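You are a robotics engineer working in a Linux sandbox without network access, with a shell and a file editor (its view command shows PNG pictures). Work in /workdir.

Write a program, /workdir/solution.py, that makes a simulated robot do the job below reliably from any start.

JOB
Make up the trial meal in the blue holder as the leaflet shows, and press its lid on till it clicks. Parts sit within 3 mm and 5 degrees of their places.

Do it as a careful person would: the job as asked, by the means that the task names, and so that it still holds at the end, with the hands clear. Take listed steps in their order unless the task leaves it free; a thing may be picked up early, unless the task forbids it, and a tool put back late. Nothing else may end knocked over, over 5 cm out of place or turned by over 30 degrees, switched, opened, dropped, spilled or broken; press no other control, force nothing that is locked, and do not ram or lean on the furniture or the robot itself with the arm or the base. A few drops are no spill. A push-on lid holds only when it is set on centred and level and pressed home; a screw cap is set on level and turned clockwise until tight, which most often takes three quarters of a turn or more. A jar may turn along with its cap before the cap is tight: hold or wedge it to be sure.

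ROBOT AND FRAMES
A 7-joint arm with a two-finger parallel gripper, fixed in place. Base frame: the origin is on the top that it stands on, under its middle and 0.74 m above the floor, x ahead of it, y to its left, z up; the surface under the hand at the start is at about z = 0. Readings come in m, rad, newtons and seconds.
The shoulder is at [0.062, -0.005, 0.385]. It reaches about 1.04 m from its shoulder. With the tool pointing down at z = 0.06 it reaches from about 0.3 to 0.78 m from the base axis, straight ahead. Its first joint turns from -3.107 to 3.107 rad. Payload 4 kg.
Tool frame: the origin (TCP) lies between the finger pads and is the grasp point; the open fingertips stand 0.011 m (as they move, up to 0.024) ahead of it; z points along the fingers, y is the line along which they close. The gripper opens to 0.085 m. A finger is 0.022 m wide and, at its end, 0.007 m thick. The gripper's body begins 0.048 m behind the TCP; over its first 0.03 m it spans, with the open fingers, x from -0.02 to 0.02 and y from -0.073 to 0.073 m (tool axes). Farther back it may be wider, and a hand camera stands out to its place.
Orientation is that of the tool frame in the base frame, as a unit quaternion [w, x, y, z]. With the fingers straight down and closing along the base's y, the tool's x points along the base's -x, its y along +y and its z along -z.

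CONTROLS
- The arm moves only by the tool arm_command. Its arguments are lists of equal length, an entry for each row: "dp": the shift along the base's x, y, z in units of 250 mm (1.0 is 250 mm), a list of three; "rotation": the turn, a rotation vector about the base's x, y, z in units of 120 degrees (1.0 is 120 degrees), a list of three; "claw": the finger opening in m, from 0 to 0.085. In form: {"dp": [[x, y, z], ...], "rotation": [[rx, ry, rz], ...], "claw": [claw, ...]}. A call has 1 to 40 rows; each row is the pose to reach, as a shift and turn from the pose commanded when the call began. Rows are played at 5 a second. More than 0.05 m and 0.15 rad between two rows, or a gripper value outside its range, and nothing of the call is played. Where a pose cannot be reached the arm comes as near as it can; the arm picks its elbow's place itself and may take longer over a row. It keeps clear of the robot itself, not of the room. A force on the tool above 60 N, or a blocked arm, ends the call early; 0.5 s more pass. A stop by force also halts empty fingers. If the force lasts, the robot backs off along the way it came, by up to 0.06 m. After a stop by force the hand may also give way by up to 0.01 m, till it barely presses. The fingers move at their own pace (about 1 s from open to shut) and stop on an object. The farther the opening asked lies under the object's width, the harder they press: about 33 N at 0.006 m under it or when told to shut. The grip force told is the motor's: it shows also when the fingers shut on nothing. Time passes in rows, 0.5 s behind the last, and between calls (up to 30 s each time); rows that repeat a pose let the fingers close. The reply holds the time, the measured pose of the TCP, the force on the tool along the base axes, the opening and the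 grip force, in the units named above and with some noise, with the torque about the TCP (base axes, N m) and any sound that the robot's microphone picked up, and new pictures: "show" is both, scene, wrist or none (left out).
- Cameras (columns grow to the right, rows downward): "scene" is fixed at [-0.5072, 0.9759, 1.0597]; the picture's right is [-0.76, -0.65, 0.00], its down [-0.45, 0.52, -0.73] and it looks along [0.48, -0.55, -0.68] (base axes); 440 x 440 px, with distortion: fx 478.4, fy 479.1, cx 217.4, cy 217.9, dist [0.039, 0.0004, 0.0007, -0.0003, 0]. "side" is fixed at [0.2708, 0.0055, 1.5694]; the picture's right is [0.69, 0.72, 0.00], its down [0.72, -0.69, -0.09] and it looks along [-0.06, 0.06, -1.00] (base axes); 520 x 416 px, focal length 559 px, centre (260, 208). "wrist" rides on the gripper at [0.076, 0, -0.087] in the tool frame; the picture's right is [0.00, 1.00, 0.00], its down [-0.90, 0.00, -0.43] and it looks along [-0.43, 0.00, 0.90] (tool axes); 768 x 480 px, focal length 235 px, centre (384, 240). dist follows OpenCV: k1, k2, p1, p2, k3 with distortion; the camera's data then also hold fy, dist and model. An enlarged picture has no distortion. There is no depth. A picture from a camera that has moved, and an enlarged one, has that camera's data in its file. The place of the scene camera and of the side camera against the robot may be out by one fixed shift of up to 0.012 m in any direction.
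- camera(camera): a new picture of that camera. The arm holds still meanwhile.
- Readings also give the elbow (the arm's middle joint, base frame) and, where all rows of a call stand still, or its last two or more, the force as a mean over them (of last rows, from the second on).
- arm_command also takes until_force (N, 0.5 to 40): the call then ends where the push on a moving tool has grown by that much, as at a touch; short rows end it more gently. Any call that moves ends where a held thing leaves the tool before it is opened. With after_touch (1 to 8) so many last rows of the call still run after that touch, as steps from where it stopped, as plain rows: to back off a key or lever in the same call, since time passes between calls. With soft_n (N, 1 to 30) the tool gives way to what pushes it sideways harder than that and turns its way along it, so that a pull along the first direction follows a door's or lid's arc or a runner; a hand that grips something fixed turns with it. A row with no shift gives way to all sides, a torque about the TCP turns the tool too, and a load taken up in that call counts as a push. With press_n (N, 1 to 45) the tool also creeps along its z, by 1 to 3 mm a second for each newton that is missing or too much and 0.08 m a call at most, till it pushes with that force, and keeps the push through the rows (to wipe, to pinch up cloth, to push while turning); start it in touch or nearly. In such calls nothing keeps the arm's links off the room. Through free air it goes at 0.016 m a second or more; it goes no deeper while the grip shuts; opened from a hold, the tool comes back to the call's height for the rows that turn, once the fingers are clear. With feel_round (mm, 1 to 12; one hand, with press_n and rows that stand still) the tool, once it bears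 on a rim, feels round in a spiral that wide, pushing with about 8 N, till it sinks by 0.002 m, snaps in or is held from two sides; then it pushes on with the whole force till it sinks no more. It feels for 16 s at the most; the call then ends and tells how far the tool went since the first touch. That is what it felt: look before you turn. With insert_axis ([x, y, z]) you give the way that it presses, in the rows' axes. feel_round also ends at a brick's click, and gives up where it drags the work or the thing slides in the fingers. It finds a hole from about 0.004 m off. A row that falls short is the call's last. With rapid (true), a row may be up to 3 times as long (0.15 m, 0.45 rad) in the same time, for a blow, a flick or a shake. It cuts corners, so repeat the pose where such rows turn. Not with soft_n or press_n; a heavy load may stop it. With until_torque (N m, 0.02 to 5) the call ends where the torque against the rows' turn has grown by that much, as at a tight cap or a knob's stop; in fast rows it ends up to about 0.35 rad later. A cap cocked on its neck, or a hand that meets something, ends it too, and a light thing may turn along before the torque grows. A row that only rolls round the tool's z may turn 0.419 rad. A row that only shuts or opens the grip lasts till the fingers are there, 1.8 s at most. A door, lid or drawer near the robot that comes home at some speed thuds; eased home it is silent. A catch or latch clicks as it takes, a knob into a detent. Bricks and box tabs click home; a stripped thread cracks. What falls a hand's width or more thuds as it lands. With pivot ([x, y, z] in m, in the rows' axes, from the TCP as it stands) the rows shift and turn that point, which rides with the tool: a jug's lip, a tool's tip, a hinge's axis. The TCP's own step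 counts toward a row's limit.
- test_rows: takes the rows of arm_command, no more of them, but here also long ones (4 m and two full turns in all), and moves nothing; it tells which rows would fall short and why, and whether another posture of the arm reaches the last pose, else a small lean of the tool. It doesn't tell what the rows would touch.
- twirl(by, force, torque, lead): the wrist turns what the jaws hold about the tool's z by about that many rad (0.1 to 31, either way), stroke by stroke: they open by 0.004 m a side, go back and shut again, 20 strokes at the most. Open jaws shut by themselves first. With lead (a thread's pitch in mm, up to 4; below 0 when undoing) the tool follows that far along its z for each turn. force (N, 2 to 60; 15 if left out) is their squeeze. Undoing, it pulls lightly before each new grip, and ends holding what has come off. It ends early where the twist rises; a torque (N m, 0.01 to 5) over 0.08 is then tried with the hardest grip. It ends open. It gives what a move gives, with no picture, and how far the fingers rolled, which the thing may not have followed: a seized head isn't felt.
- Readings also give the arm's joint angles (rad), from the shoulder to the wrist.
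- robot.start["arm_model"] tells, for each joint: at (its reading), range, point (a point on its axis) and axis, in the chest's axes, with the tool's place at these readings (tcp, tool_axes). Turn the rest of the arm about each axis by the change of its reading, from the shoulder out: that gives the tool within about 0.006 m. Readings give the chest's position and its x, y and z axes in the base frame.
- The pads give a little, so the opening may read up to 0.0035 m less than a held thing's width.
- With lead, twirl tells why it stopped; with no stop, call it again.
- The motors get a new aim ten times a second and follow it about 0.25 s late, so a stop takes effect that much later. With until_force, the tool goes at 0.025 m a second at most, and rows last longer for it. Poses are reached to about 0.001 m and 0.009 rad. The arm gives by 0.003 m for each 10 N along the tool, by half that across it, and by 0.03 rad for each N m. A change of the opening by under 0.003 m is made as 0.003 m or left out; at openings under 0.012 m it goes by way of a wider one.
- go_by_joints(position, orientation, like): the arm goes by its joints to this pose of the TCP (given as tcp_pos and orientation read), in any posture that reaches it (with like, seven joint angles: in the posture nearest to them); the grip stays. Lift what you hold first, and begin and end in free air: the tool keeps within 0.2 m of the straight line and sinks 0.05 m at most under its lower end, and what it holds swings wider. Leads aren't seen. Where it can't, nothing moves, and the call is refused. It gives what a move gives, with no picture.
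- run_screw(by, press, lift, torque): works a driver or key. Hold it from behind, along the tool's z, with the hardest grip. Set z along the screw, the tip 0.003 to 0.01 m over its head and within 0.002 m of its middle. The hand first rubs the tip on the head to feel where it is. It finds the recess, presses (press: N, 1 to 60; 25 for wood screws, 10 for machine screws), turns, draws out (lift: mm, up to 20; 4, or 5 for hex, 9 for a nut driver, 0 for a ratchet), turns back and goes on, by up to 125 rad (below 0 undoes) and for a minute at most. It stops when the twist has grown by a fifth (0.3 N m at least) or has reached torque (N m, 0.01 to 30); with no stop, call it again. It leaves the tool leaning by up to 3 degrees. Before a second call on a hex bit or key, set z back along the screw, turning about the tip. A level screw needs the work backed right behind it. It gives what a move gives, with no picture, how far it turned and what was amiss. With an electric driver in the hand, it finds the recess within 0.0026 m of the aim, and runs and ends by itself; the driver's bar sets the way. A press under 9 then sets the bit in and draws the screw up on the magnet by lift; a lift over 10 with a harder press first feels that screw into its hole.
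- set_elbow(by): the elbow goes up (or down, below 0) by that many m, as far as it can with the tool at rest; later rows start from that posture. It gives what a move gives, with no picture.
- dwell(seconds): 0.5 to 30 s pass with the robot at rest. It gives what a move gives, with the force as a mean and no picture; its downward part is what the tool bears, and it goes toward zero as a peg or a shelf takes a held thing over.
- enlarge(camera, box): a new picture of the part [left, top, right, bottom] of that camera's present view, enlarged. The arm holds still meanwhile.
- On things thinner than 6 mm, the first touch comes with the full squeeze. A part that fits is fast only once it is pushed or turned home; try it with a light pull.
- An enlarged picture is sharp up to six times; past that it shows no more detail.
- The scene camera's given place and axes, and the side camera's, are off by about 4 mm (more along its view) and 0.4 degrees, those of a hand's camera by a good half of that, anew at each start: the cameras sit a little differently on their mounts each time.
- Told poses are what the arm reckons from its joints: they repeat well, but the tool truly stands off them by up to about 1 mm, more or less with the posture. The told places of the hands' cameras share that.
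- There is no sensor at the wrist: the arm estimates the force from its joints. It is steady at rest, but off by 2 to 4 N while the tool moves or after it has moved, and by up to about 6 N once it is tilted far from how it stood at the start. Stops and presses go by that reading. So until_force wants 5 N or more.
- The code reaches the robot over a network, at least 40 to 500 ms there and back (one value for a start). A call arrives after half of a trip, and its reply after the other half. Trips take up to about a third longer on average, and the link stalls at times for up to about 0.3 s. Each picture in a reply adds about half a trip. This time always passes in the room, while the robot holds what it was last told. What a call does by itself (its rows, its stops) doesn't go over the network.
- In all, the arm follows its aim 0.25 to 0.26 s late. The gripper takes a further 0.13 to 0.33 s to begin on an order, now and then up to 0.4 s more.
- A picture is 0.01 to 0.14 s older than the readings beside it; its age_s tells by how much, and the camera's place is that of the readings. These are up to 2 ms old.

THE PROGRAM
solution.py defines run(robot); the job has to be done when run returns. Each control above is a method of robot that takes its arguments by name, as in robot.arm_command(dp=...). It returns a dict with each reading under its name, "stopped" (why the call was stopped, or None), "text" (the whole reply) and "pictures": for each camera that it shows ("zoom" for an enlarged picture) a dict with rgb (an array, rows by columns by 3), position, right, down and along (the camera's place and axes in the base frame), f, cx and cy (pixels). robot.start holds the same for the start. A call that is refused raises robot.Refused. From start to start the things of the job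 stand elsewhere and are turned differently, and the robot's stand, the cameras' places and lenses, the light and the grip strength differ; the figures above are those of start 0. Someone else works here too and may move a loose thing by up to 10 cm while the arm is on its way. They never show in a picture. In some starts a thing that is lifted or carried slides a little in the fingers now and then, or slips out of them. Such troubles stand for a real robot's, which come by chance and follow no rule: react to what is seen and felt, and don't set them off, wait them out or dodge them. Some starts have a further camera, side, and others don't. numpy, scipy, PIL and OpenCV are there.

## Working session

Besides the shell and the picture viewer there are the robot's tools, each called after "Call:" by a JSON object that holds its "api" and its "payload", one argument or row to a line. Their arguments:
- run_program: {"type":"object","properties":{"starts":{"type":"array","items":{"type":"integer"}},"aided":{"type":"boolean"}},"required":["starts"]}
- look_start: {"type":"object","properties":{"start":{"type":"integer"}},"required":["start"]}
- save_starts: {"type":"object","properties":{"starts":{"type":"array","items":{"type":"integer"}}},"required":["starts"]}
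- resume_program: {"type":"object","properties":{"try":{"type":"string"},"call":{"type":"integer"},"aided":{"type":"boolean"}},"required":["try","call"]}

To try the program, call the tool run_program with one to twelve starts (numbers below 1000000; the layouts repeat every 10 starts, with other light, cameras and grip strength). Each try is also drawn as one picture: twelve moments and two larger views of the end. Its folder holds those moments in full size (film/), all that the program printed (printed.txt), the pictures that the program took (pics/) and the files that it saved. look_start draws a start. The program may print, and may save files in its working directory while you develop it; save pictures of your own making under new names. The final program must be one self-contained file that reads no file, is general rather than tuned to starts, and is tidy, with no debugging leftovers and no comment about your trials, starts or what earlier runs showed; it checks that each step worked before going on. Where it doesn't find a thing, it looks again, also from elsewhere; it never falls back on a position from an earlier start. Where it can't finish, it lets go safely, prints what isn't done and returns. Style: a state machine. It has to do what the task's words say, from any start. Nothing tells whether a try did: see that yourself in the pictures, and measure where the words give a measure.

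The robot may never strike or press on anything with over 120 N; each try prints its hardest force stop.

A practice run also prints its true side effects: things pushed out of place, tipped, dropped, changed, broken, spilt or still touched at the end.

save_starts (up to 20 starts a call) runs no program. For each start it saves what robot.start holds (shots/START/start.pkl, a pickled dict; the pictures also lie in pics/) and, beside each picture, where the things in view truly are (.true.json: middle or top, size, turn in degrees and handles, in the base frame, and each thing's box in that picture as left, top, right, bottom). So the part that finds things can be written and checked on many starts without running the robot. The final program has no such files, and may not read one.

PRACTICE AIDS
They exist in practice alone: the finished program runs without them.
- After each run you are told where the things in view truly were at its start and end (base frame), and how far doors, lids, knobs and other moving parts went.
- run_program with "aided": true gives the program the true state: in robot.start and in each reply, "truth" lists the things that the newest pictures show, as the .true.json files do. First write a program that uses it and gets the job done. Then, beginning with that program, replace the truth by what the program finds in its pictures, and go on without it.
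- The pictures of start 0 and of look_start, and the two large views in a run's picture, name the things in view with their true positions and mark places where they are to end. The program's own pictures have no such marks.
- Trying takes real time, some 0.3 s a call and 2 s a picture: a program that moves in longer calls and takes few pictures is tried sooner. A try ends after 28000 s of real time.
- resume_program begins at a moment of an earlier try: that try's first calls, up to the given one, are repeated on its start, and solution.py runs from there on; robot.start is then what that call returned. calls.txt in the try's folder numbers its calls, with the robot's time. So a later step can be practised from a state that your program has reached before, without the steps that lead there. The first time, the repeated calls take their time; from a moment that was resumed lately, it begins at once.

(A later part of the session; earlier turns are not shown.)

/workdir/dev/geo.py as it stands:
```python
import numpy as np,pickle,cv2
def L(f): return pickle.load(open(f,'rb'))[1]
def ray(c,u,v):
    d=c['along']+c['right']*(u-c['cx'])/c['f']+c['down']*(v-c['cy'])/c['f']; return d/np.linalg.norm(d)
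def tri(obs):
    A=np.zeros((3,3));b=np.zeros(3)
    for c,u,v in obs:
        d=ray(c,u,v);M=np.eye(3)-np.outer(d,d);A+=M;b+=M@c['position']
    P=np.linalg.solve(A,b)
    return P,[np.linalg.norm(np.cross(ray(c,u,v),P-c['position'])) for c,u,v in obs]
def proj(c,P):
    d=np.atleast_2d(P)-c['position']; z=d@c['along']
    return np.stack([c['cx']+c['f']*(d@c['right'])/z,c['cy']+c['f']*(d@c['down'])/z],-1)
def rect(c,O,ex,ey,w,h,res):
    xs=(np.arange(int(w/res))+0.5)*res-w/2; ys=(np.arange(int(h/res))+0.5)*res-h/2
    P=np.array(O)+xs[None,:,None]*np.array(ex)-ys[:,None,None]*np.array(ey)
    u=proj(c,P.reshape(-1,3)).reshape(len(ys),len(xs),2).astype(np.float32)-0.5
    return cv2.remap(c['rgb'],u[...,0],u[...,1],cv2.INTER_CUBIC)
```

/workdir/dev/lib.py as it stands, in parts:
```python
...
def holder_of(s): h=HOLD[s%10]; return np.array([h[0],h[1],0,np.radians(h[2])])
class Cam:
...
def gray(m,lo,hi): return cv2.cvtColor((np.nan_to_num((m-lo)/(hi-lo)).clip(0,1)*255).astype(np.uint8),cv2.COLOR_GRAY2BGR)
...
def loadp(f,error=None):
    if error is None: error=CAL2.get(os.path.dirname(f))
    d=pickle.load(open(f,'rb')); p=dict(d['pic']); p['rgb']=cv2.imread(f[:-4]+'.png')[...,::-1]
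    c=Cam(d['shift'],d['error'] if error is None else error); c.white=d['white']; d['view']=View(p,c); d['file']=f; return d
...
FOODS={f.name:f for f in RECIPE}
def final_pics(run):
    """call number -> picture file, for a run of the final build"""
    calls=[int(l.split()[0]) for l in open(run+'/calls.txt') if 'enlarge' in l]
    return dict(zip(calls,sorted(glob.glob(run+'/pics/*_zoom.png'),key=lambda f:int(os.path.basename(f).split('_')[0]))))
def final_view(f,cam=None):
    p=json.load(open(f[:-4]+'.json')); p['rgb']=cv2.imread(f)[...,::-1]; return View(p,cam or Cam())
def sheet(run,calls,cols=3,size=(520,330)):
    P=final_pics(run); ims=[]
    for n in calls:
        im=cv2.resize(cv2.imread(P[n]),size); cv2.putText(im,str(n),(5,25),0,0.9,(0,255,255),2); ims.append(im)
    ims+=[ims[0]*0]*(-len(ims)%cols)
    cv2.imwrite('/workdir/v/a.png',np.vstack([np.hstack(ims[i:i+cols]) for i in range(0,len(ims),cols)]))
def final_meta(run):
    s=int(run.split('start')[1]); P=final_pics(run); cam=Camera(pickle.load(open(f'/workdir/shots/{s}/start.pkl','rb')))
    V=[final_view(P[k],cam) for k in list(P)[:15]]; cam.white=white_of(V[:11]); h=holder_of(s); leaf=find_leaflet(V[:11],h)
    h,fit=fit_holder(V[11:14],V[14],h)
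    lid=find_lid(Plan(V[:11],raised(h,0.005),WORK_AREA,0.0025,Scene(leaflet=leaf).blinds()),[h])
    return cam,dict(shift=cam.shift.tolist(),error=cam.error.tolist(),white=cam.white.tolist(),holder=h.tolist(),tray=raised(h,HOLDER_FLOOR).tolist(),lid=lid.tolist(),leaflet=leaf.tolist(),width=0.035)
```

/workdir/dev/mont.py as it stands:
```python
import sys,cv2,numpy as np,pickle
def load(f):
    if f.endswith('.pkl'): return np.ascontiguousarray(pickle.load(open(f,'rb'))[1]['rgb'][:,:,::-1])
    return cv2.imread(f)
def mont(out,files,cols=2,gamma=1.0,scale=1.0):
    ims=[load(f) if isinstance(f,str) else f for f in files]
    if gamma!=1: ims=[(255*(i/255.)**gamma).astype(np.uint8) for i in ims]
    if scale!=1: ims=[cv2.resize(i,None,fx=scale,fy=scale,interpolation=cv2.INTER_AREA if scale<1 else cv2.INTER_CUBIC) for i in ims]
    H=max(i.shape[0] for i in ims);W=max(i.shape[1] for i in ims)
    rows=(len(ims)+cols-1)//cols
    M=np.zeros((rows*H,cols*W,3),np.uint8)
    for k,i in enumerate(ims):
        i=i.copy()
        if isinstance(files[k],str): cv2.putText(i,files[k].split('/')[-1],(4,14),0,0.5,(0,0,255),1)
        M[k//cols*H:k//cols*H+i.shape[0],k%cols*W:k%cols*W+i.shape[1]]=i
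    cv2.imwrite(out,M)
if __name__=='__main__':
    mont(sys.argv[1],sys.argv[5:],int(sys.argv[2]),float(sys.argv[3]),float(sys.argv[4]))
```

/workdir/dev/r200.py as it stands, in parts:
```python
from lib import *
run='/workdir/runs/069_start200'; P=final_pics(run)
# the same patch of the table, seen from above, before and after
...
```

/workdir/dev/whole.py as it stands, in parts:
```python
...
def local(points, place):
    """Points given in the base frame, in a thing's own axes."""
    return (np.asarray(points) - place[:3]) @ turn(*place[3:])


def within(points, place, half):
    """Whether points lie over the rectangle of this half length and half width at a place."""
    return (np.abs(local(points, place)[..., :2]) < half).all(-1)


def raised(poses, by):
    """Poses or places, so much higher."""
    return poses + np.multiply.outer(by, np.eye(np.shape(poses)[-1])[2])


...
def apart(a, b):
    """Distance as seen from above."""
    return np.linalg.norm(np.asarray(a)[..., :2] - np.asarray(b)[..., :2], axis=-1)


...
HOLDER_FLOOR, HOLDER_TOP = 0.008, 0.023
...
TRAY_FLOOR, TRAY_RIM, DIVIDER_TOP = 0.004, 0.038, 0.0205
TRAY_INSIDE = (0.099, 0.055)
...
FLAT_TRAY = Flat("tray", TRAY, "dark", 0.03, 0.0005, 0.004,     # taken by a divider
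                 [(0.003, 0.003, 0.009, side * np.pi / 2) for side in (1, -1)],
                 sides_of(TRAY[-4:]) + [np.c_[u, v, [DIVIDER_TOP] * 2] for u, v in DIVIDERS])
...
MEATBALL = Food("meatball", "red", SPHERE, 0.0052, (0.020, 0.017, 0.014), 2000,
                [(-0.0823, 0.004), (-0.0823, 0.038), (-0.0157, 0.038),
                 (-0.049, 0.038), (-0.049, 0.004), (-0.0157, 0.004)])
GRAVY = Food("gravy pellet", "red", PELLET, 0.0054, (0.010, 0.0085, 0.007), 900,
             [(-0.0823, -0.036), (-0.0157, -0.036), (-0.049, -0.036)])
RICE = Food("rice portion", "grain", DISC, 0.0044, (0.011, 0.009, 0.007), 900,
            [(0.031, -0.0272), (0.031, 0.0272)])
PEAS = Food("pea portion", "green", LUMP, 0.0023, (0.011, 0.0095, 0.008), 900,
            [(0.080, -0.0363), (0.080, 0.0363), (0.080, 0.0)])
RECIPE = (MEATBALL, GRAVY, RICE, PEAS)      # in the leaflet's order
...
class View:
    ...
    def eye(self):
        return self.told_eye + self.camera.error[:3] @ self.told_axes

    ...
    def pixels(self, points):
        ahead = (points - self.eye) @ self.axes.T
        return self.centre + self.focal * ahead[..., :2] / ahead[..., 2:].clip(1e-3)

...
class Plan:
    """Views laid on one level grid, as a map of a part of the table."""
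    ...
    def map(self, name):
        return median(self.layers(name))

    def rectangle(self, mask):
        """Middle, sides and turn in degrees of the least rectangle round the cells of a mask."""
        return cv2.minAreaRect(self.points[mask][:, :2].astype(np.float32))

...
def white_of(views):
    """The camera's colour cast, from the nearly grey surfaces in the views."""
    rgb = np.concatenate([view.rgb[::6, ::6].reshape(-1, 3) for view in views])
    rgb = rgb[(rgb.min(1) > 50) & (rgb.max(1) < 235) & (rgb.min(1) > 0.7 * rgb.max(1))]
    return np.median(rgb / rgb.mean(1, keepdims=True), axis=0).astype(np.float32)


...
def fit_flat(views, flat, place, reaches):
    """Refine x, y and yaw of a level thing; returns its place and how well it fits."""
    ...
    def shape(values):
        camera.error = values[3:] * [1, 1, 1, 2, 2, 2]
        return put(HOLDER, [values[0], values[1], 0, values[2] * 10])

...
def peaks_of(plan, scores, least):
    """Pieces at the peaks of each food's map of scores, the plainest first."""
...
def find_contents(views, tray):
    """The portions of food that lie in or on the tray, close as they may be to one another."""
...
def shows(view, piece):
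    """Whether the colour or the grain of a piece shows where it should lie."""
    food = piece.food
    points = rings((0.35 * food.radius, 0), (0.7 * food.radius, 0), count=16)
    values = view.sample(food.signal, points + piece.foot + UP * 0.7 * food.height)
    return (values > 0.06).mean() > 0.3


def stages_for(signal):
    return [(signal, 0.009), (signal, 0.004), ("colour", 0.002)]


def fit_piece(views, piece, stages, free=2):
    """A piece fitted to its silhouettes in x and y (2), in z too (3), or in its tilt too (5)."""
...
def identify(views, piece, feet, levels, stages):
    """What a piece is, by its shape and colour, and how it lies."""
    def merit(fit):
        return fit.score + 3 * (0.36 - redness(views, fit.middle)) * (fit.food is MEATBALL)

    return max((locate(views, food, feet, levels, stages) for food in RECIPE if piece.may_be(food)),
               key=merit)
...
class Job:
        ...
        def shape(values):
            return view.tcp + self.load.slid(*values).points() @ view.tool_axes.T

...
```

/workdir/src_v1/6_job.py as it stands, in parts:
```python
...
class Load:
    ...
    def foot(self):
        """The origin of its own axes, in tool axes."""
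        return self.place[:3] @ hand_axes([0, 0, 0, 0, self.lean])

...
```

View /workdir/v/a.png

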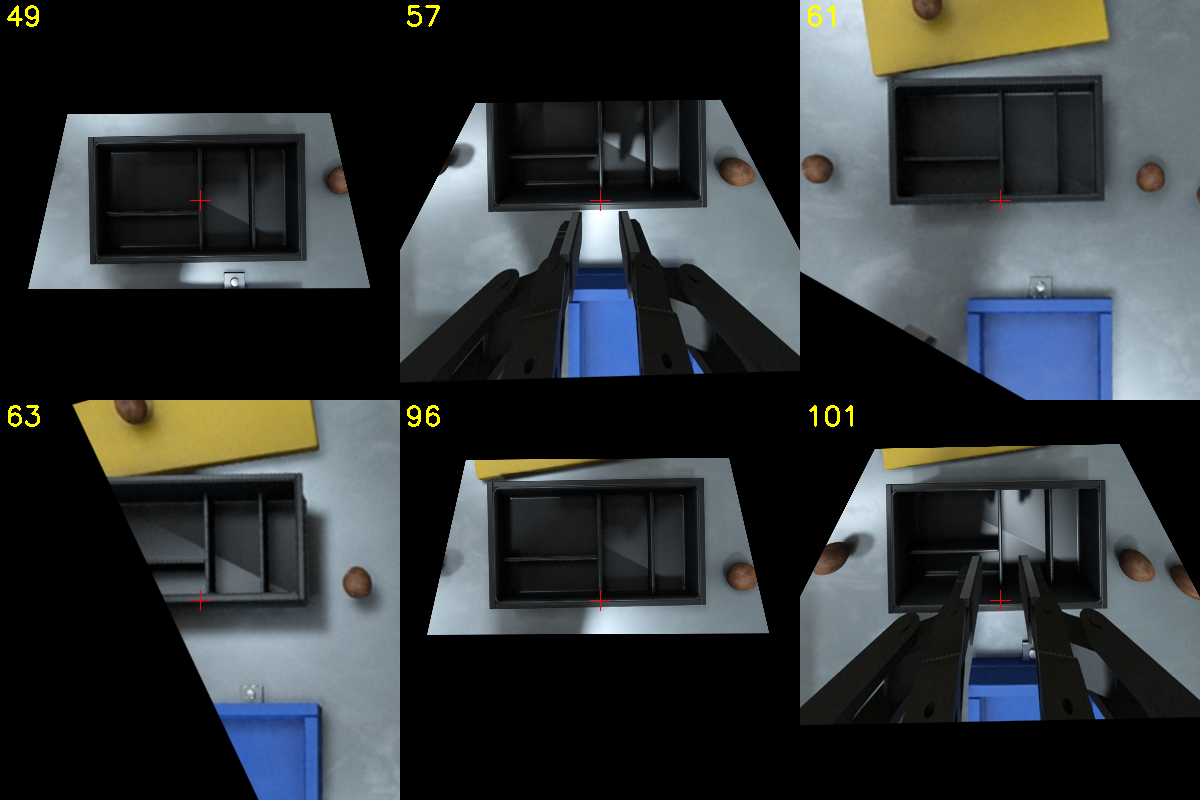

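```bash
cd /workdir && grep -n -A22 "^def rim_shows" src/*.py | cut -d- -f3- ; grep -ln "rim_shows" dev/*.py; ls runs | wc -l; ls runs/0[3-6]*/p*_fetch_tray.pkl 2>/dev/null | wc -l; ls runs/0[3-6]*/p*_fetch_lid.pkl 2>/dev/null | wc -l
```

```text
src/4_find.py:39:def rim_shows(view, flat, place, usable):
    """Whether an edge runs along each side of a flat thing's rim, as far as it is in sight."""
    for a, b in sides_of(flat.body[-4:]):
        across = np.outer(np.linspace(-0.008, 0.008, 33), np.cross(b - a, UP) / apart(a, b))
        points = put(np.linspace(a, b, 44)[2:-2, None] + across, place)
        profiles = np.where(usable(points), view.sample("line", points), np.nan)
        profiles = profiles.reshape(8, 5, -1).mean(1)
        fine = profiles - ndimage.gaussian_filter1d(profiles, 3, mode="nearest")
        contrasts = np.ptp(fine[:, 6:-6], axis=1)
        if (contrasts < 0.025).sum() > 0.6 * np.isfinite(contrasts).sum():
            return False
    return True


def fresh_edges(before, after, flat, near):
    """Where a view shows edges that an earlier one from the same pose did not."""
    def edges(view):
        return np.hypot(*np.gradient(cv2.GaussianBlur(view.signal(flat.signal), (0, 0), 1)))

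    level = put(corners((0.1, 0.1, 0.0)), near)
    shift = cv2.getPerspectiveTransform(*np.float32([before.pixels(level), after.pixels(level)]))
    old = cv2.warpPerspective(edges(before), shift, after.rgb.shape[1::-1], borderValue=1)
    fresh = edges(after) - 1.3 * cv2.dilate(old, np.ones((3, 3)))
dev/fake.py
dev/final_032.py
dev/final_058.py
dev/final_063.py
dev/final_066.py
dev/whole.py
190
366
396
```

```bash
cd /workdir/dev && cat > r91.py <<'E'
from lib import *
rows=[]
for run in ('068_start86','069_start91','069_start92','069_start95','069_start98'):
    P=final_pics('/workdir/runs/'+run); K=list(P); V={k:final_view(P[k]) for k in K}
    hi=[i for i,k in enumerate(K) if V[k].eye[2]>0.55]
    starts=[i for i in hi if i-1 not in hi and i>0]
    for i in starts:
        v=V[K[i-1]]; c=np.array(v.rgb.shape[1::-1])/2
        d=np.r_[(c-v.centre)/v.focal,1]@v.axes; p=v.eye+d*(0.02-v.eye[2])/d[2]
        u=np.arange(-0.12,0.12,0.001); pts=np.stack(np.broadcast_arrays(p[0]+u[None],p[1]-u[:,None],0.02),-1)
        def best(ks): return min(ks,key=lambda k:np.linalg.norm((V[k].pixels(p)-np.array(V[k].rgb.shape[1::-1])/2)/np.array(V[k].rgb.shape[1::-1])))
        ims=[]
        for k in (best(K[:11]),K[i-1],best(K[i:i+11])):
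            im=cv2.remap(cv2.imread(P[k]),V[k].pixels(pts).astype(np.float32),None,cv2.INTER_LINEAR); cv2.putText(im,f'{run[-2:]}:{k}',(5,18),0,0.6,(0,255,255),2); cv2.drawMarker(im,(120,120),(0,0,255),markerSize=10); ims.append(im)
        rows.append(np.vstack(ims)); print(run,K[i-1],p.round(3))
cv2.imwrite('/workdir/v/a.png',np.hstack(rows))
E
python3 r91.py
```

```text
068_start86 217 [ 0.254 -0.     0.02 ]
069_start91 406 [-0.1   -0.311  0.02 ]
069_start92 99 [0.068 0.686 0.02 ]
069_start95 68 [0.737 0.437 0.02 ]
069_start98 183 [0.191 0.53  0.02 ]
```

View /workdir/v/a.png

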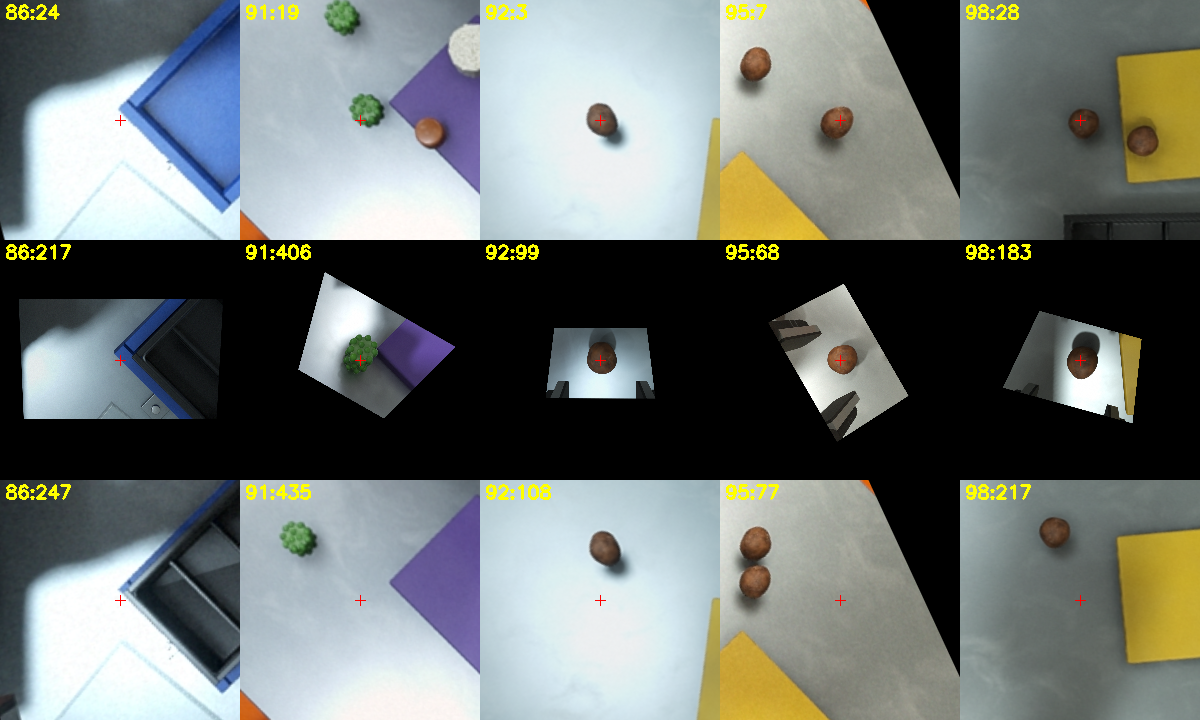

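```bash
cd /workdir/dev && python3 - <<'E'
from lib import *
run='/workdir/runs/068_start86'; P=final_pics(run); K=list(P); i=K.index(217); print(K[i-12:i+3])
sheet(run,K[i-8:i+1],size=(400,260))
E
sed -n 196,232p /workdir/runs/068_start86/calls.txt | awk '{printf "%s:%s:%s ", $1,$2,substr($4,1,3)}'; grep -n -A32 "^def find_contents" /workdir/src/4_find.py | cut -d- -f2-;  grep -n -A48 "^def identify" /workdir/src/4_find.py | cut -d- -f2-
```

```text
[160, 166, 171, 182, 193, 195, 197, 203, 208, 210, 213, 215, 217, 227, 230]
196:397.1:arm 197:397.2:enl 198:405.8:arm 199:407.8:arm 200:410.0:arm 201:411.8:arm 202:414.9:arm 203:415.0:enl 204:417.5:arm 205:419.1:arm 206:420.6:arm 207:422.9:arm 208:423.0:enl 209:427.9:arm 210:427.9:enl 211:430.5:go_ 212:432.7:arm 213:432.8:enl 214:435.1:arm 215:435.1:enl 216:437.1:arm 217:437.2:enl 218:445.7:arm 219:447.1:arm 220:447.9:arm 221:449.2:arm 222:451.4:arm 223:453.0:arm 224:454.2:arm 225:456.0:arm 226:460.6:arm 227:460.7:enl 228:465.5:go_ 229:468.1:arm 230:468.2:enl 231:470.9:arm 232:471.0:enl 283:def find_contents(views, tray):
    """The portions of food that lie in or on the tray, close as they may be to one another."""
    def in_tray(points, margin):
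        return within(points, tray, np.add(TRAY_INSIDE, margin))

    plan = Plan(views, raised(tray, 0.022), np.add(TRAY_INSIDE, 0.035), 0.001)
    dark, red = plan.map("dark"), plan.map("red") > 0.06
    green = ndimage.binary_fill_holes((plan.map("green") > 0.02) & (dark < 0.81))
    limit = np.where(plan.map("grain") > 0.03, 0.7, 0.42 * in_tray(plan.points, 0.012))
    pale = (dark < limit) & ~red & ~green & ~(plan.map("blue") > 0.06)
    scores = {}
    for food, mask in ((MEATBALL, red), (PEAS, green), (RICE, pale)):
        size = round(2 * food.radius / plan.cell) | 1
        disc = cv2.getStructuringElement(cv2.MORPH_ELLIPSE, (size, size))
        scores[food] = cv2.filter2D(mask / disc.sum(), -1, disc * 1.0,
                                    borderType=cv2.BORDER_CONSTANT)
    scores[RICE] *= 1.15    # on its edge, it covers less than the others do
    return [piece for piece in peaks_of(plan, scores, 0.65) if in_tray(piece.foot, 0.016)]


def recognise(pieces, known):
    """The pieces, with what is known of those that lay in the same places before."""
    for piece, old in itertools.product(pieces, known):
        if apart(old.foot, piece.foot) < 0.012 and old.food.signal == piece.food.signal:
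            piece.food, piece.sure, piece.attempts = old.food, old.sure, old.attempts
    return pieces


def shows(view, piece):
    """Whether the colour or the grain of a piece shows where it should lie."""
    food = piece.food
    points = rings((0.35 * food.radius, 0), (0.7 * food.radius, 0), count=16)
    values = view.sample(food.signal, points + piece.foot + UP * 0.7 * food.height)
358:def identify(views, piece, feet, levels, stages):
    """What a piece is, by its shape and colour, and how it lies."""
    def merit(fit):
        return fit.score + 3 * (0.36 - redness(views, fit.middle)) * (fit.food is MEATBALL)

    return max((locate(views, food, feet, levels, stages) for food in RECIPE if piece.may_be(food)),
               key=merit)
```

View /workdir/v/a.png

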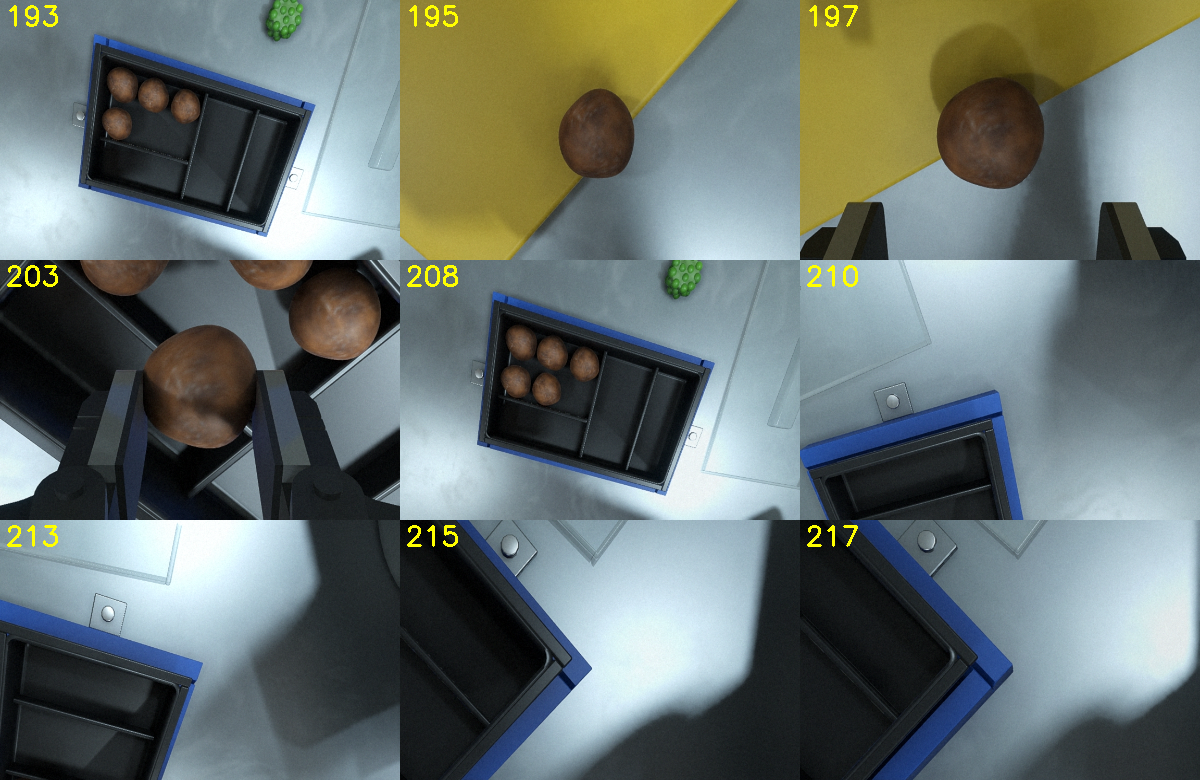

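```bash
cd /workdir && grep -n -A16 "^def grain_of" src/*.py | cut -d- -f3-; sed -n '/^def shows/,/^def identify/p' src/4_find.py; sed -n '/^def peaks_of/,/^def find_contents/p' src/4_find.py
```

```text
src/3_vision.py:200:def grain_of(rgb):
    """High where a picture is covered with thin dark lines, as rice is from close by."""
    lines = cv2.morphologyEx(np.log(rgb.sum(2) + 60), cv2.MORPH_BLACKHAT, np.ones((5, 5)))
    lines[cv2.blur(rgb.max(2), (9, 9)) > 244] *= 3      # glare leaves them in one colour only
    lines = cv2.GaussianBlur(lines.clip(0, 0.06), (0, 0), 2).clip(0.006, 0.022)
    for operation, size in ((cv2.MORPH_CLOSE, 15), (cv2.MORPH_OPEN, 21)):
        lines = cv2.morphologyEx(lines, operation,
                                 cv2.getStructuringElement(cv2.MORPH_ELLIPSE, (size, size)))
    return 8 * (lines - 0.006)


def median(layers):
    """Median over the first axis that passes over NaN, and is NaN where all are."""
    ordered, count = np.sort(layers, axis=0), np.isfinite(layers).sum(0, keepdims=True)
    middle = [np.take_along_axis(ordered, k.clip(0), 0)[0] for k in ((count - 1) // 2, count // 2)]
    return (middle[0] + middle[1]) / 2

def shows(view, piece):
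    """Whether the colour or the grain of a piece shows where it should lie."""
    food = piece.food
    points = rings((0.35 * food.radius, 0), (0.7 * food.radius, 0), count=16)
    values = view.sample(food.signal, points + piece.foot + UP * 0.7 * food.height)
    return (values > 0.06).mean() > 0.3


def stages_for(signal):
    return [(signal, 0.009), (signal, 0.004), ("colour", 0.002)]


def fit_piece(views, piece, stages, free=2):
    """A piece fitted to its silhouettes in x and y (2), in z too (3), or in its tilt too (5)."""
    guess = np.r_[piece.foot, np.divide(piece.tilt, 50)]

    def piece_at(values, score=1.0):
        values = np.r_[values, guess[free:]]
        return Piece(piece.food, values[:3], score, values[3:] * 50)

    return piece_at(*fit_body(views, lambda values: piece_at(values).body, guess[:free], stages,
                              prior=lambda values: (values[3:] - guess[3:free]) / 0.004))


def locate(views, food, feet, levels, stages):
    """How a portion lies near one of the feet: flat on one of the levels, unless clearly not."""
    def best(feet, tilts, free):
        return max((fit_piece(views, Piece(food, foot, tilt=tilt), stages, free)
                    for foot in feet for tilt in tilts),
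                   key=lambda fit: fit.score + 0.04 * fit.axes[2, 2])

    def either_way(tilt):
        """Both ways up for a pellet; the other portions are alike at top and bottom."""
        angle = np.hypot(*tilt)
        ways = [tilt, tilt * (1 - np.pi / angle) if angle else np.array([np.pi, 0])]
        return ways if food is GRAVY else [ways[int(angle > np.pi / 2)]]

    loose = best(feet, [np.zeros(2)], 3)
    flat = best([np.r_[loose.foot[:2], z] for z in levels], either_way(loose.tilt), 2)
    if food is not MEATBALL:
        askew = best(feet, np.r_[rings((0.6, 0), count=6), rings((1.5, 0), count=8)[:4]][:, :2], 5)
        askew = best([askew.foot], either_way(askew.tilt), 5)
        loose = askew if abs(askew.axes[2, 2]) < 0.985 else loose
    lifted = loose.foot[2] > flat.foot[2] + 0.0035
    return loose if loose.score > flat.score + (0.03 if lifted else 0.09) else flat


def identify(views, piece, feet, levels, stages):
def peaks_of(plan, scores, least):
    """Pieces at the peaks of each food's map of scores, the plainest first."""
    peaks, pieces = [], []
    for food, score in scores.items():
        score = cv2.GaussianBlur(np.nan_to_num(score), (0, 0), 0.002 / plan.cell)
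        highest = ndimage.maximum_filter(score, round(food.radius / plan.cell))
        peaks += [Piece(food, plan.points[row, column] * [1, 1, 0], score[row, column])
                  for row, column in np.argwhere((score == highest) & (score > least))]
    for peak in sorted(peaks, key=lambda peak: -peak.score):
        if all(apart(peak.foot, other.foot) > 0.7 * (peak.food.radius + other.food.radius)
               for other in pieces):
            pieces.append(peak)
            top = peak.foot + UP * plan.place[2]
            if peak.food is MEATBALL and redness(plan.views, top) > 0.345:
                peak.food = GRAVY
    return pieces


def apart_from(pieces, others, gap=0.02):
    """Those of the others that lie away from all of the pieces."""
    return [other for other in others if all(apart(other.foot, p.foot) > gap for p in pieces)]


def redness(views, point):
    """How strong the colour round a point is; gravy's is stronger than meat's."""
    ring = rings((0.004, 0), (0.008, 0), (0.011, 0), count=12) + point
    r, g, b = np.concatenate([np.exp(view.sample("colour", ring)) - 20 for view in views]).T
    return np.nanpercentile(np.r_[(r - b) / (r + g + b + 1), 0], 90)


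def find_pieces(plan, close):
    """The portions of food that lie on the table.  From afar, rice shows only as a pale spot."""
    scores = {food: plan.spots(plan.map(food.signal), food.radius)
              for food in (MEATBALL, PEAS) + (RICE,) * close}
    pieces = peaks_of(plan, scores, 0.03)
    if not close:
        pale = peaks_of(plan, {RICE: plan.spots(plan.map("cream"), 0.9 * RICE.radius)}, 0.011)
        pieces += apart_from(pieces, pale, 0.03)
    return pieces


def find_contents(views, tray):
```

Call:
{"api": "save_starts", "payload": {
  "starts": [86]
}}

```text
shots/86: start.pkl, pics/000_scene.true.json, pics/000_wrist.true.json, pics/000_side.true.json
```

```bash
cd /workdir/dev && sed -n 1,8p lib.py && sed -n 27,33p lib.py && cat > r86.py <<'E'
from lib import *
run='/workdir/runs/068_start86'; P=final_pics(run); cam,m=final_meta(run); h=np.array(m['holder'])
v=final_view(P[208],cam); tray,fit=fit_flat([v],FLAT_TRAY,np.array(m['tray']),(0.005,0.002))
C=find_contents([v],tray)
for p in C: print(p.food.name,np.round(local(p.foot,tray)[:2]*1000),round(float(p.score),2))
plan=Plan([v],raised(tray,0.022),np.add(TRAY_INSIDE,0.035),0.001)
cv2.imwrite('/workdir/v/a.png',cv2.resize(np.hstack([gray(plan.map('dark'),0,1),gray(plan.map('grain'),0,0.12)]),None,fx=2,fy=2))
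R=[p for p in C if p.food is RICE]
if R:
    p=R[0]; p.foot[2]=tray[2]+TRAY_FLOOR; p.foot=fit_piece([v],p,[(p.food.on_black,0.005),('colour',0.0025)]).foot
    V=[v]+[final_view(P[k],cam) for k in (210,213,215,217)]
    sight=v.eye-p.middle; feet=p.foot+np.outer([0.002,0.016,0.03],sight/sight[2])
    f=identify(V,p,feet,p.foot[2:],stages_for(p.food.on_black)); print(local(f.middle,tray)*1000,f.tilt,f.score,[shows(w,f) for w in V])
E
python3 r86.py
```

```text
import sys,glob,pickle,json,time,re
sys.path.insert(0,'/workdir/dev')
src=''.join(open(f).read() for f in sorted(glob.glob('/workdir/src/[0-9]*.py')))
open('/workdir/dev/whole.py','w').write(src)
from whole import *
from mont import mont
from geo import L
np.set_printoptions(precision=3,suppress=True,linewidth=200)
def loadp(f,error=None):
    if error is None: error=CAL2.get(os.path.dirname(f))
    d=pickle.load(open(f,'rb')); p=dict(d['pic']); p['rgb']=cv2.imread(f[:-4]+'.png')[...,::-1]
    c=Cam(d['shift'],d['error'] if error is None else error); c.white=d['white']; d['view']=View(p,c); d['file']=f; return d
def metas(pattern):
    for f in sorted(glob.glob(pattern)):
        d=pickle.load(open(f,'rb')); d['file']=f; yield d
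rice portion [114. -65.] 0.95
meatball [-81.  39.] 0.93
meatball [-81.   4.] 0.93
meatball [-50.   4.] 0.93
meatball [-51.  38.] 0.92
meatball [-16.  37.] 0.92
[111.193 -76.041  25.126] [-0.36   0.736] 0.6730272108843537 [np.False_, np.False_, np.False_, np.False_, np.False_]
```

View /workdir/v/a.png

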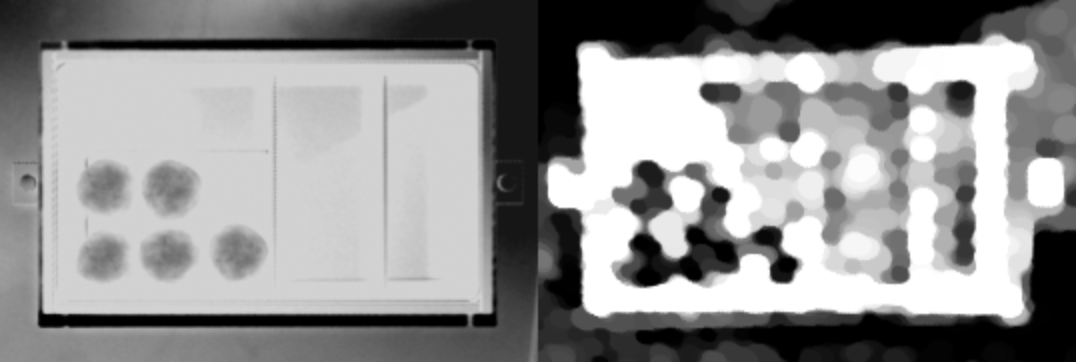

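```bash
cd /workdir/dev && cat > ph1.py <<'E'
from lib import *
from multiprocessing import Pool
def cands(v,tray,least=0.45):
    plan = Plan([v], raised(tray, 0.022), np.add(TRAY_INSIDE, 0.035), 0.001)
    in_tray=lambda p,m: within(p,tray,np.add(TRAY_INSIDE,m))
    dark, red = plan.map("dark"), plan.map("red") > 0.06
    green = ndimage.binary_fill_holes((plan.map("green") > 0.02) & (dark < 0.81))
    limit = np.where(plan.map("grain") > 0.03, 0.7, 0.42 * in_tray(plan.points, 0.012))
    pale = (dark < limit) & ~red & ~green & ~(plan.map("blue") > 0.06)
    scores={}; masks={'red':red,'green':green,'grain':pale}
    for food, mask in ((MEATBALL, red), (PEAS, green), (RICE, pale)):
        size = round(2 * food.radius / plan.cell) | 1
        disc = cv2.getStructuringElement(cv2.MORPH_ELLIPSE, (size, size))
        scores[food] = cv2.filter2D(mask / disc.sum(), -1, disc * 1.0, borderType=cv2.BORDER_CONSTANT)
    scores[RICE]*=1.15
    out=[]
    for p in peaks_of(plan,scores,least):
        if not in_tray(p.foot,0.03): continue
        over=in_tray(plan.points,0.012)&(apart(plan.points,p.foot)<p.food.radius)
        out.append(dict(food=p.food.name,foot=p.foot,uv=local(p.foot,tray)[:2]*1000,score=float(p.score),ok=bool(in_tray(p.foot,0.016)),hide=float(masks[p.food.signal][over].mean()) if over.any() else 0,
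                        dark=float(np.nanmedian(dark[over])) if over.any() else 1))
    return out
def dev(f):
    try: d=loadp(f)
    except Exception: return []
    if not d.get('truth') or d.get('tray') is None: return []
    tray,fit=fit_flat([d['view']],FLAT_TRAY,d['tray'],(0.005,0.002))
    if fit<0.5: return []
    out=cands(d['view'],tray)
    for c in out:
        T=[t for t in d['truth'] if any(t['name'].endswith(x.name) and x.signal==FOODS[c['food']].signal for x in RECIPE)]
        t=min(T,key=lambda t:apart(t['centre'],c['foot'])) if T else None
        c['true']=t is not None and apart(t['centre'],c['foot'])<0.022; c['tilt']=t['tilt'] if c['true'] else None; c['file']=f
    return out
def fin(run):
    s=int(run.split('start')[1]); P=final_pics(run); K=list(P); cam=Cam(); V=[final_view(P[k],cam) for k in K[:11]]; cam.white=white_of(V)
    h=raised(holder_of(s),HOLDER_FLOOR); res=[]
    for k in K[20:]:
        p=json.load(open(P[k][:-4]+'.json'))
        if not 0.26<p['position'][2]<0.36 or apart(p['position'],h)>0.08: continue
        v=final_view(P[k],cam); tray,fit=fit_flat([v],FLAT_TRAY,h,(0.008,0.005,0.002))
        if fit<0.6 or apart(tray,h)>0.008: continue
        for c in cands(v,tray):
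            c['true']=bool(apart(FOODS[c['food']].slots+(GRAVY.slots+MEATBALL.slots)*(FOODS[c['food']].signal=='red'),c['uv']/1000).min()<0.012); c['tilt']=None; c['file']=f'{run}:{k}'; res.append(c)
    return res
if __name__=='__main__':
    F=sorted(glob.glob('/workdir/runs/0[3-6]*/p*_inspect.pkl')); R=[r for n in ('032','058','063','066','068','069') for r in sorted(glob.glob(f'/workdir/runs/{n}_start*'))]
    print(len(F),len(R),flush=True)
    with Pool(2) as pool:
        A=sum(pool.map(fin,R),[]); B=sum(pool.map(dev,F,20),[])
    pickle.dump((A,B),open('ph1.pkl','wb'))
E
OMP_NUM_THREADS=1 OPENBLAS_NUM_THREADS=1 timeout 570 python3 ph1.py; ls -la ph1.pkl
```

```text
2048 42
-rw-r--r-- 1 agent agent 5016426 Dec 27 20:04 ph1.pkl
```

```bash
cd /workdir/dev && cat > ph2.py <<'E'
import pickle,numpy as np
A,B=pickle.load(open('ph1.pkl','rb'))
for name,D in (('final',A),('dev',B)):
    T=[c for c in D if c['true'] and c['ok'] and c['score']>0.65]
    for food in sorted({c['food'] for c in T}):
        h=np.array([c['hide'] for c in T if c['food']==food]); print(name,food,len(h),'hide min',np.sort(h)[:6].round(2),'dark max',np.sort([c['dark'] for c in T if c['food']==food])[-4:].round(2))
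    F=[c for c in D if not c['true'] and c['ok']]
    print(name,'not true: n',len(F),'over thr',sum(c['score']>0.65 for c in F))
    for c in sorted([c for c in F if c['food'].startswith('rice')],key=lambda c:-c['score'])[:16]: print('   ',c['file'][14:],c['food'],c['uv'].round(),round(c['score'],2),'hide',round(c['hide'],2),'dark',round(c['dark'],2))
    print('  near the border, outside the zone:',[(c['file'][14:],c['uv'].round().tolist(),round(c['score'],2),round(c['hide'],2)) for c in sorted([c for c in D if not c['true'] and not c['ok'] and c['food'].startswith('rice') and c['score']>0.65],key=lambda c:np.max(np.abs(c['uv'])-[99,55]))[:8]])
E
python3 ph2.py
```

```text
final gravy pellet 1152 hide min [0.94 0.94 0.94 0.95 0.95 0.95] dark max [0.81 0.82 0.82 0.82]
final meatball 3933 hide min [0.7  0.71 0.71 0.72 0.72 0.72] dark max [0.82 0.82 0.82 0.82]
final pea portion 388 hide min [0.76 0.78 0.79 0.79 0.79 0.8 ] dark max [0.66 0.67 0.7  0.72]
final rice portion 557 hide min [0.93 0.93 0.96 0.96 0.97 0.97] dark max [0.43 0.44 0.44 0.46]
final not true: n 312 over thr 111
    063_start76:462 rice portion [113. -59.] 0.98 hide 0.63 dark 0.56
    068_start86:208 rice portion [114. -66.] 0.93 hide 0.56 dark 0.63
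    063_start74:77 rice portion [114. -68.] 0.83 hide 0.47 dark 0.62
    069_start99:465 rice portion [-10.   0.] 0.79 hide 0.69 dark 0.62
    068_start86:567 rice portion [94. 61.] 0.75 hide 0.7 dark 0.63
    066_start81:542 rice portion [113. -18.] 0.75 hide 0.55 dark 0.47
    068_start86:513 rice portion [112. -59.] 0.71 hide 0.46 dark 0.7
    069_start99:465 rice portion [96. 61.] 0.7 hide 0.65 dark 0.57
    058_start67:470 rice portion [84. 63.] 0.7 hide 0.69 dark 0.6
    066_start77:947 rice portion [-114.   55.] 0.69 hide 0.39 dark 0.71
    069_start99:148 rice portion [114. -57.] 0.67 hide 0.39 dark 0.79
    066_start77:528 rice portion [113. -53.] 0.66 hide 0.45 dark 0.69
    032_start60:456 rice portion [112. -12.] 0.66 hide 0.36 dark 0.69
    066_start77:587 rice portion [113.   5.] 0.65 hide 0.36 dark 0.82
    058_start70:554 rice portion [114. -10.] 0.64 hide 0.3 dark 0.68
    069_start99:465 rice portion [-112.   -4.] 0.62 hide 0.34 dark 0.72
  near the border, outside the zone: [('063_start76:312', [115.0, -61.0], 0.9, 0.53), ('063_start74:210', [115.0, -66.0], 0.81, 0.46), ('063_start76:274', [115.0, -62.0], 0.91, 0.53), ('068_start86:182', [115.0, -59.0], 0.75, 0.46), ('068_start86:254', [115.0, -65.0], 0.92, 0.54), ('068_start86:301', [115.0, -63.0], 0.9, 0.51), ('068_start86:334', [115.0, -65.0], 0.91, 0.53), ('032_start59:350', [116.0, -8.0], 0.66, 0.33)]
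dev gravy pellet 3417 hide min [0.71 0.72 0.72 0.72 0.73 0.77] dark max [0.82 0.82 0.82 0.82]
dev meatball 9486 hide min [0.68 0.73 0.73 0.74 0.74 0.74] dark max [0.82 0.82 0.82 0.82]
dev pea portion 1045 hide min [0.73 0.73 0.75 0.79 0.8  0.81] dark max [0.71 0.71 0.75 0.75]
dev rice portion 1359 hide min [0.66 0.66 0.66 0.66 0.67 0.67] dark max [0.51 0.52 0.52 0.53]
dev not true: n 720 over thr 5
    036_start104/p0096_inspect.pkl rice portion [111. -68.] 0.68 hide 0.39 dark 0.74
    036_start101/p0624_inspect.pkl rice portion [114.  -3.] 0.66 hide 0.31 dark 0.82
    040_start127/p0629_inspect.pkl rice portion [114. -47.] 0.66 hide 0.38 dark 0.77
    040_start111/p0660_inspect.pkl rice portion [114.  -1.] 0.66 hide 0.31 dark 0.82
    039_start111/p0401_inspect.pkl rice portion [114.  -1.] 0.65 hide 0.32 dark 0.82
    036_start101/p0865_inspect.pkl rice portion [114.  -1.] 0.64 hide 0.31 dark 0.82
    036_start101/p0410_inspect.pkl rice portion [114.  -2.] 0.64 hide 0.32 dark 0.82
    036_start101/p0094_inspect.pkl rice portion [114.  -2.] 0.63 hide 0.32 dark 0.82
    036_start101/p0719_inspect.pkl rice portion [114.  -1.] 0.63 hide 0.3 dark 0.82
    036_start101/p0489_inspect.pkl rice portion [114.   3.] 0.63 hide 0.32 dark 0.82
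    031_start57/p0077_inspect.pkl rice portion [114.  -7.] 0.62 hide 0.34 dark 0.82
    039_start111/p0232_inspect.pkl rice portion [113.   3.] 0.62 hide 0.29 dark 0.82
    036_start101/p0300_inspect.pkl rice portion [113.   4.] 0.62 hide 0.3 dark 0.82
    036_start101/p0313_inspect.pkl rice portion [113.   6.] 0.62 hide 0.3 dark 0.82
    036_start101/p0466_inspect.pkl rice portion [114.   0.] 0.62 hide 0.28 dark 0.82
    037_start111/p0211_inspect.pkl rice portion [113.   2.] 0.61 hide 0.3 dark 0.82
  near the border, outside the zone: [('036_start104/p0096_inspect.pkl', [-115.0, 71.0], 0.66, 0.0), ('036_start101/p0920_inspect.pkl', [115.0, 3.0], 0.7, 0.31), ('036_start104/p0119_inspect.pkl', [115.0, -65.0], 0.86, 0.49), ('044_start136/p0242_inspect.pkl', [115.0, -5.0], 0.67, 0.33), ('036_start101/p0199_inspect.pkl', [115.0, 6.0], 0.68, 0.33), ('036_start101/p0372_inspect.pkl', [115.0, 4.0], 0.68, 0.31), ('054_start141/p0353_inspect.pkl', [115.0, -1.0], 0.71, 0.34), ('054_start141/p0058_inspect.pkl', [115.0, -4.0], 0.66, 0.3)]
```

```bash
cd /workdir/dev && cat > ph3.py <<'E'
from lib import *
ims=[]
for r,k in (('068_start86',208),('063_start76',462),('063_start74',77),('069_start99',465),('066_start81',542),('069_start99',148)):
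    run='/workdir/runs/'+r; s=int(run.split('start')[1]); P=final_pics(run); K=list(P); cam=Cam(); cam.white=white_of([final_view(P[k],cam) for k in K[:11]])
    h=raised(holder_of(s),HOLDER_FLOOR); v=final_view(P[k],cam); tray,fit=fit_flat([v],FLAT_TRAY,h,(0.008,0.005,0.002))
    plan = Plan([v], raised(tray, 0.022), np.add(TRAY_INSIDE, 0.035), 0.001)
    in_tray=lambda p,m: within(p,tray,np.add(TRAY_INSIDE,m))
    dark, red = plan.map("dark"), plan.map("red") > 0.06
    green = ndimage.binary_fill_holes((plan.map("green") > 0.02) & (dark < 0.81))
    limit = np.where(plan.map("grain") > 0.03, 0.7, 0.42 * in_tray(plan.points, 0.012))
    pale = (dark < limit) & ~red & ~green & ~(plan.map("blue") > 0.06)
    rgb=cv2.remap(v.rgb[...,::-1].copy(),v.pixels(plan.points).astype(np.float32),None,cv2.INTER_LINEAR)
    m=gray(pale*1.0,0,1); cv2.rectangle(m,(23,23),(245,157),(0,0,255))
    ims.append(np.vstack([rgb,m])); print(r,k,K[-1],local(v.eye,tray).round(3))
cv2.imwrite('/workdir/v/a.png',np.vstack([np.hstack(ims[:3]),np.hstack(ims[3:])]))
E
python3 ph3.py
```

```text
068_start86 208 567 [ 0.002 -0.003  0.31 ]
063_start76 462 462 [-0.    -0.002  0.28 ]
063_start74 77 553 [0.001 0.002 0.31 ]
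069_start99 465 465 [ 0.001 -0.     0.28 ]
066_start81 542 542 [-0.002  0.001  0.281]
069_start99 148 465 [0.001 0.001 0.31 ]
```

View /workdir/v/a.png

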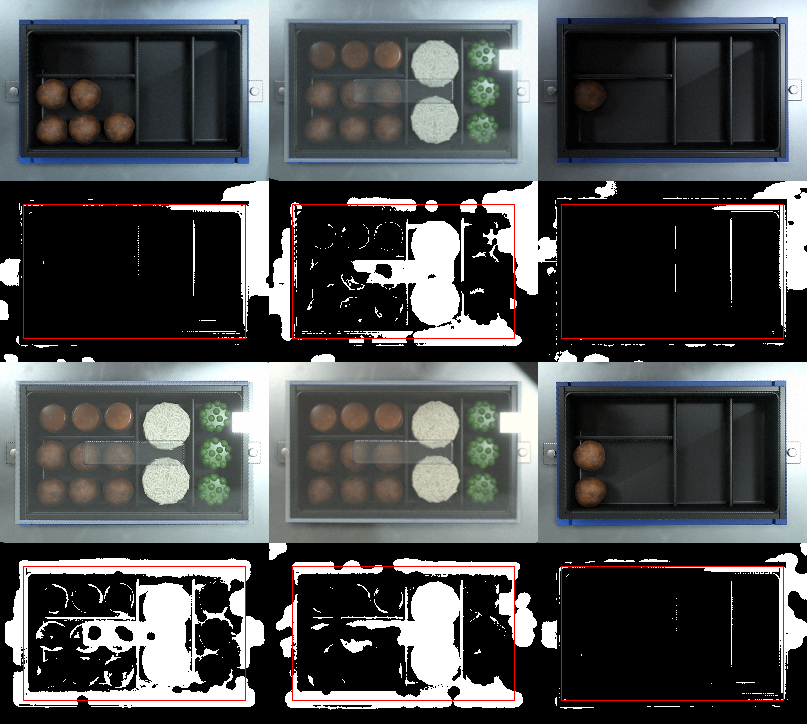

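```bash
cd /workdir/dev && sed -i 's/over=in_tray(plan.points,0.012)/over=in_tray(plan.points,0.002)/; s/for k in K\[20:\]:/for k in K[20:-1]:/' ph1.py && sed -i "s#F=sorted(glob.glob('/workdir/runs/0\[3-6\]\*/p\*_inspect.pkl'))#F=sorted(glob.glob('/workdir/runs/0[2-6]*/p*_inspect.pkl'))#" ph1.py && OMP_NUM_THREADS=1 OPENBLAS_NUM_THREADS=1 timeout 575 python3 ph1.py; python3 - <<'E'
import pickle,numpy as np
A,B=pickle.load(open('/workdir/dev/ph1.pkl','rb'))
R=[c for c in A+B if c['food'].startswith('rice') and c['ok']]
T=[c for c in R if c['true'] and c['score']>0.65]; F=[c for c in R if not c['true'] and c['score']>0.6]
print(len(T),'true; lowest hide'); 
for c in sorted(T,key=lambda c:c['hide'])[:4]: print('  ',c['file'][14:],c['uv'].round(),round(c['score'],2),round(c['hide'],2),c['tilt'])
print('true, nearest the rim',[(c['uv'].round().tolist(),round(c['hide'],2),c['tilt']) for c in sorted(T,key=lambda c:-np.max(np.abs(c['uv'])-[99,55]))[:40:8]])
print(len(F),'false; highest hide')
for c in sorted(F,key=lambda c:-c['hide'])[:10]: print('  ',c['file'][14:],c['uv'].round(),round(c['score'],2),round(c['hide'],2))
G=[c for c in A+B if not c['food'].startswith('rice') and c['ok'] and not c['true'] and c['score']>0.65]
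print('other foods, not true:',len([c for c in G if ':' not in c['file']]),'(dev)', [(c['file'][14:],c['food'],c['uv'].round().tolist(),round(c['score'],2)) for c in G if ':' not in c['file']][:5])
E
```

```text
2267 42
1983 true; lowest hide
   036_start102/p0824_inspect.pkl [34. 24.] 0.75 0.66 90
   036_start102/p0472_inspect.pkl [33. 24.] 0.75 0.66 90
   036_start102/p0420_inspect.pkl [33. 24.] 0.75 0.66 90
   036_start102/p0580_inspect.pkl [34. 24.] 0.75 0.66 90
true, nearest the rim [([89.0, 59.0], 1.0, 0), ([-44.0, 41.0], 1.0, 9), ([-81.0, -36.0], 1.0, 0), ([74.0, 25.0], 0.99, 35), ([33.0, 29.0], 1.0, None)]
36 false; highest hide
   063_start74:77 [114. -68.] 0.83 0.0
   066_start77:528 [113. -53.] 0.66 0.0
   066_start77:587 [113.   5.] 0.65 0.0
   066_start77:727 [112.   2.] 0.61 0.0
   068_start86:208 [114. -66.] 0.93 0.0
   068_start86:513 [112. -59.] 0.71 0.0
   069_start99:148 [114. -57.] 0.67 0.0
   021_start46/p0115_inspect.pkl [114.  -1.] 0.7 0.0
   021_start46/p0221_inspect.pkl [114.  -4.] 0.61 0.0
   021_start46/p0290_inspect.pkl [112.  -4.] 0.61 0.0
other foods, not true: 0 (dev) []
```

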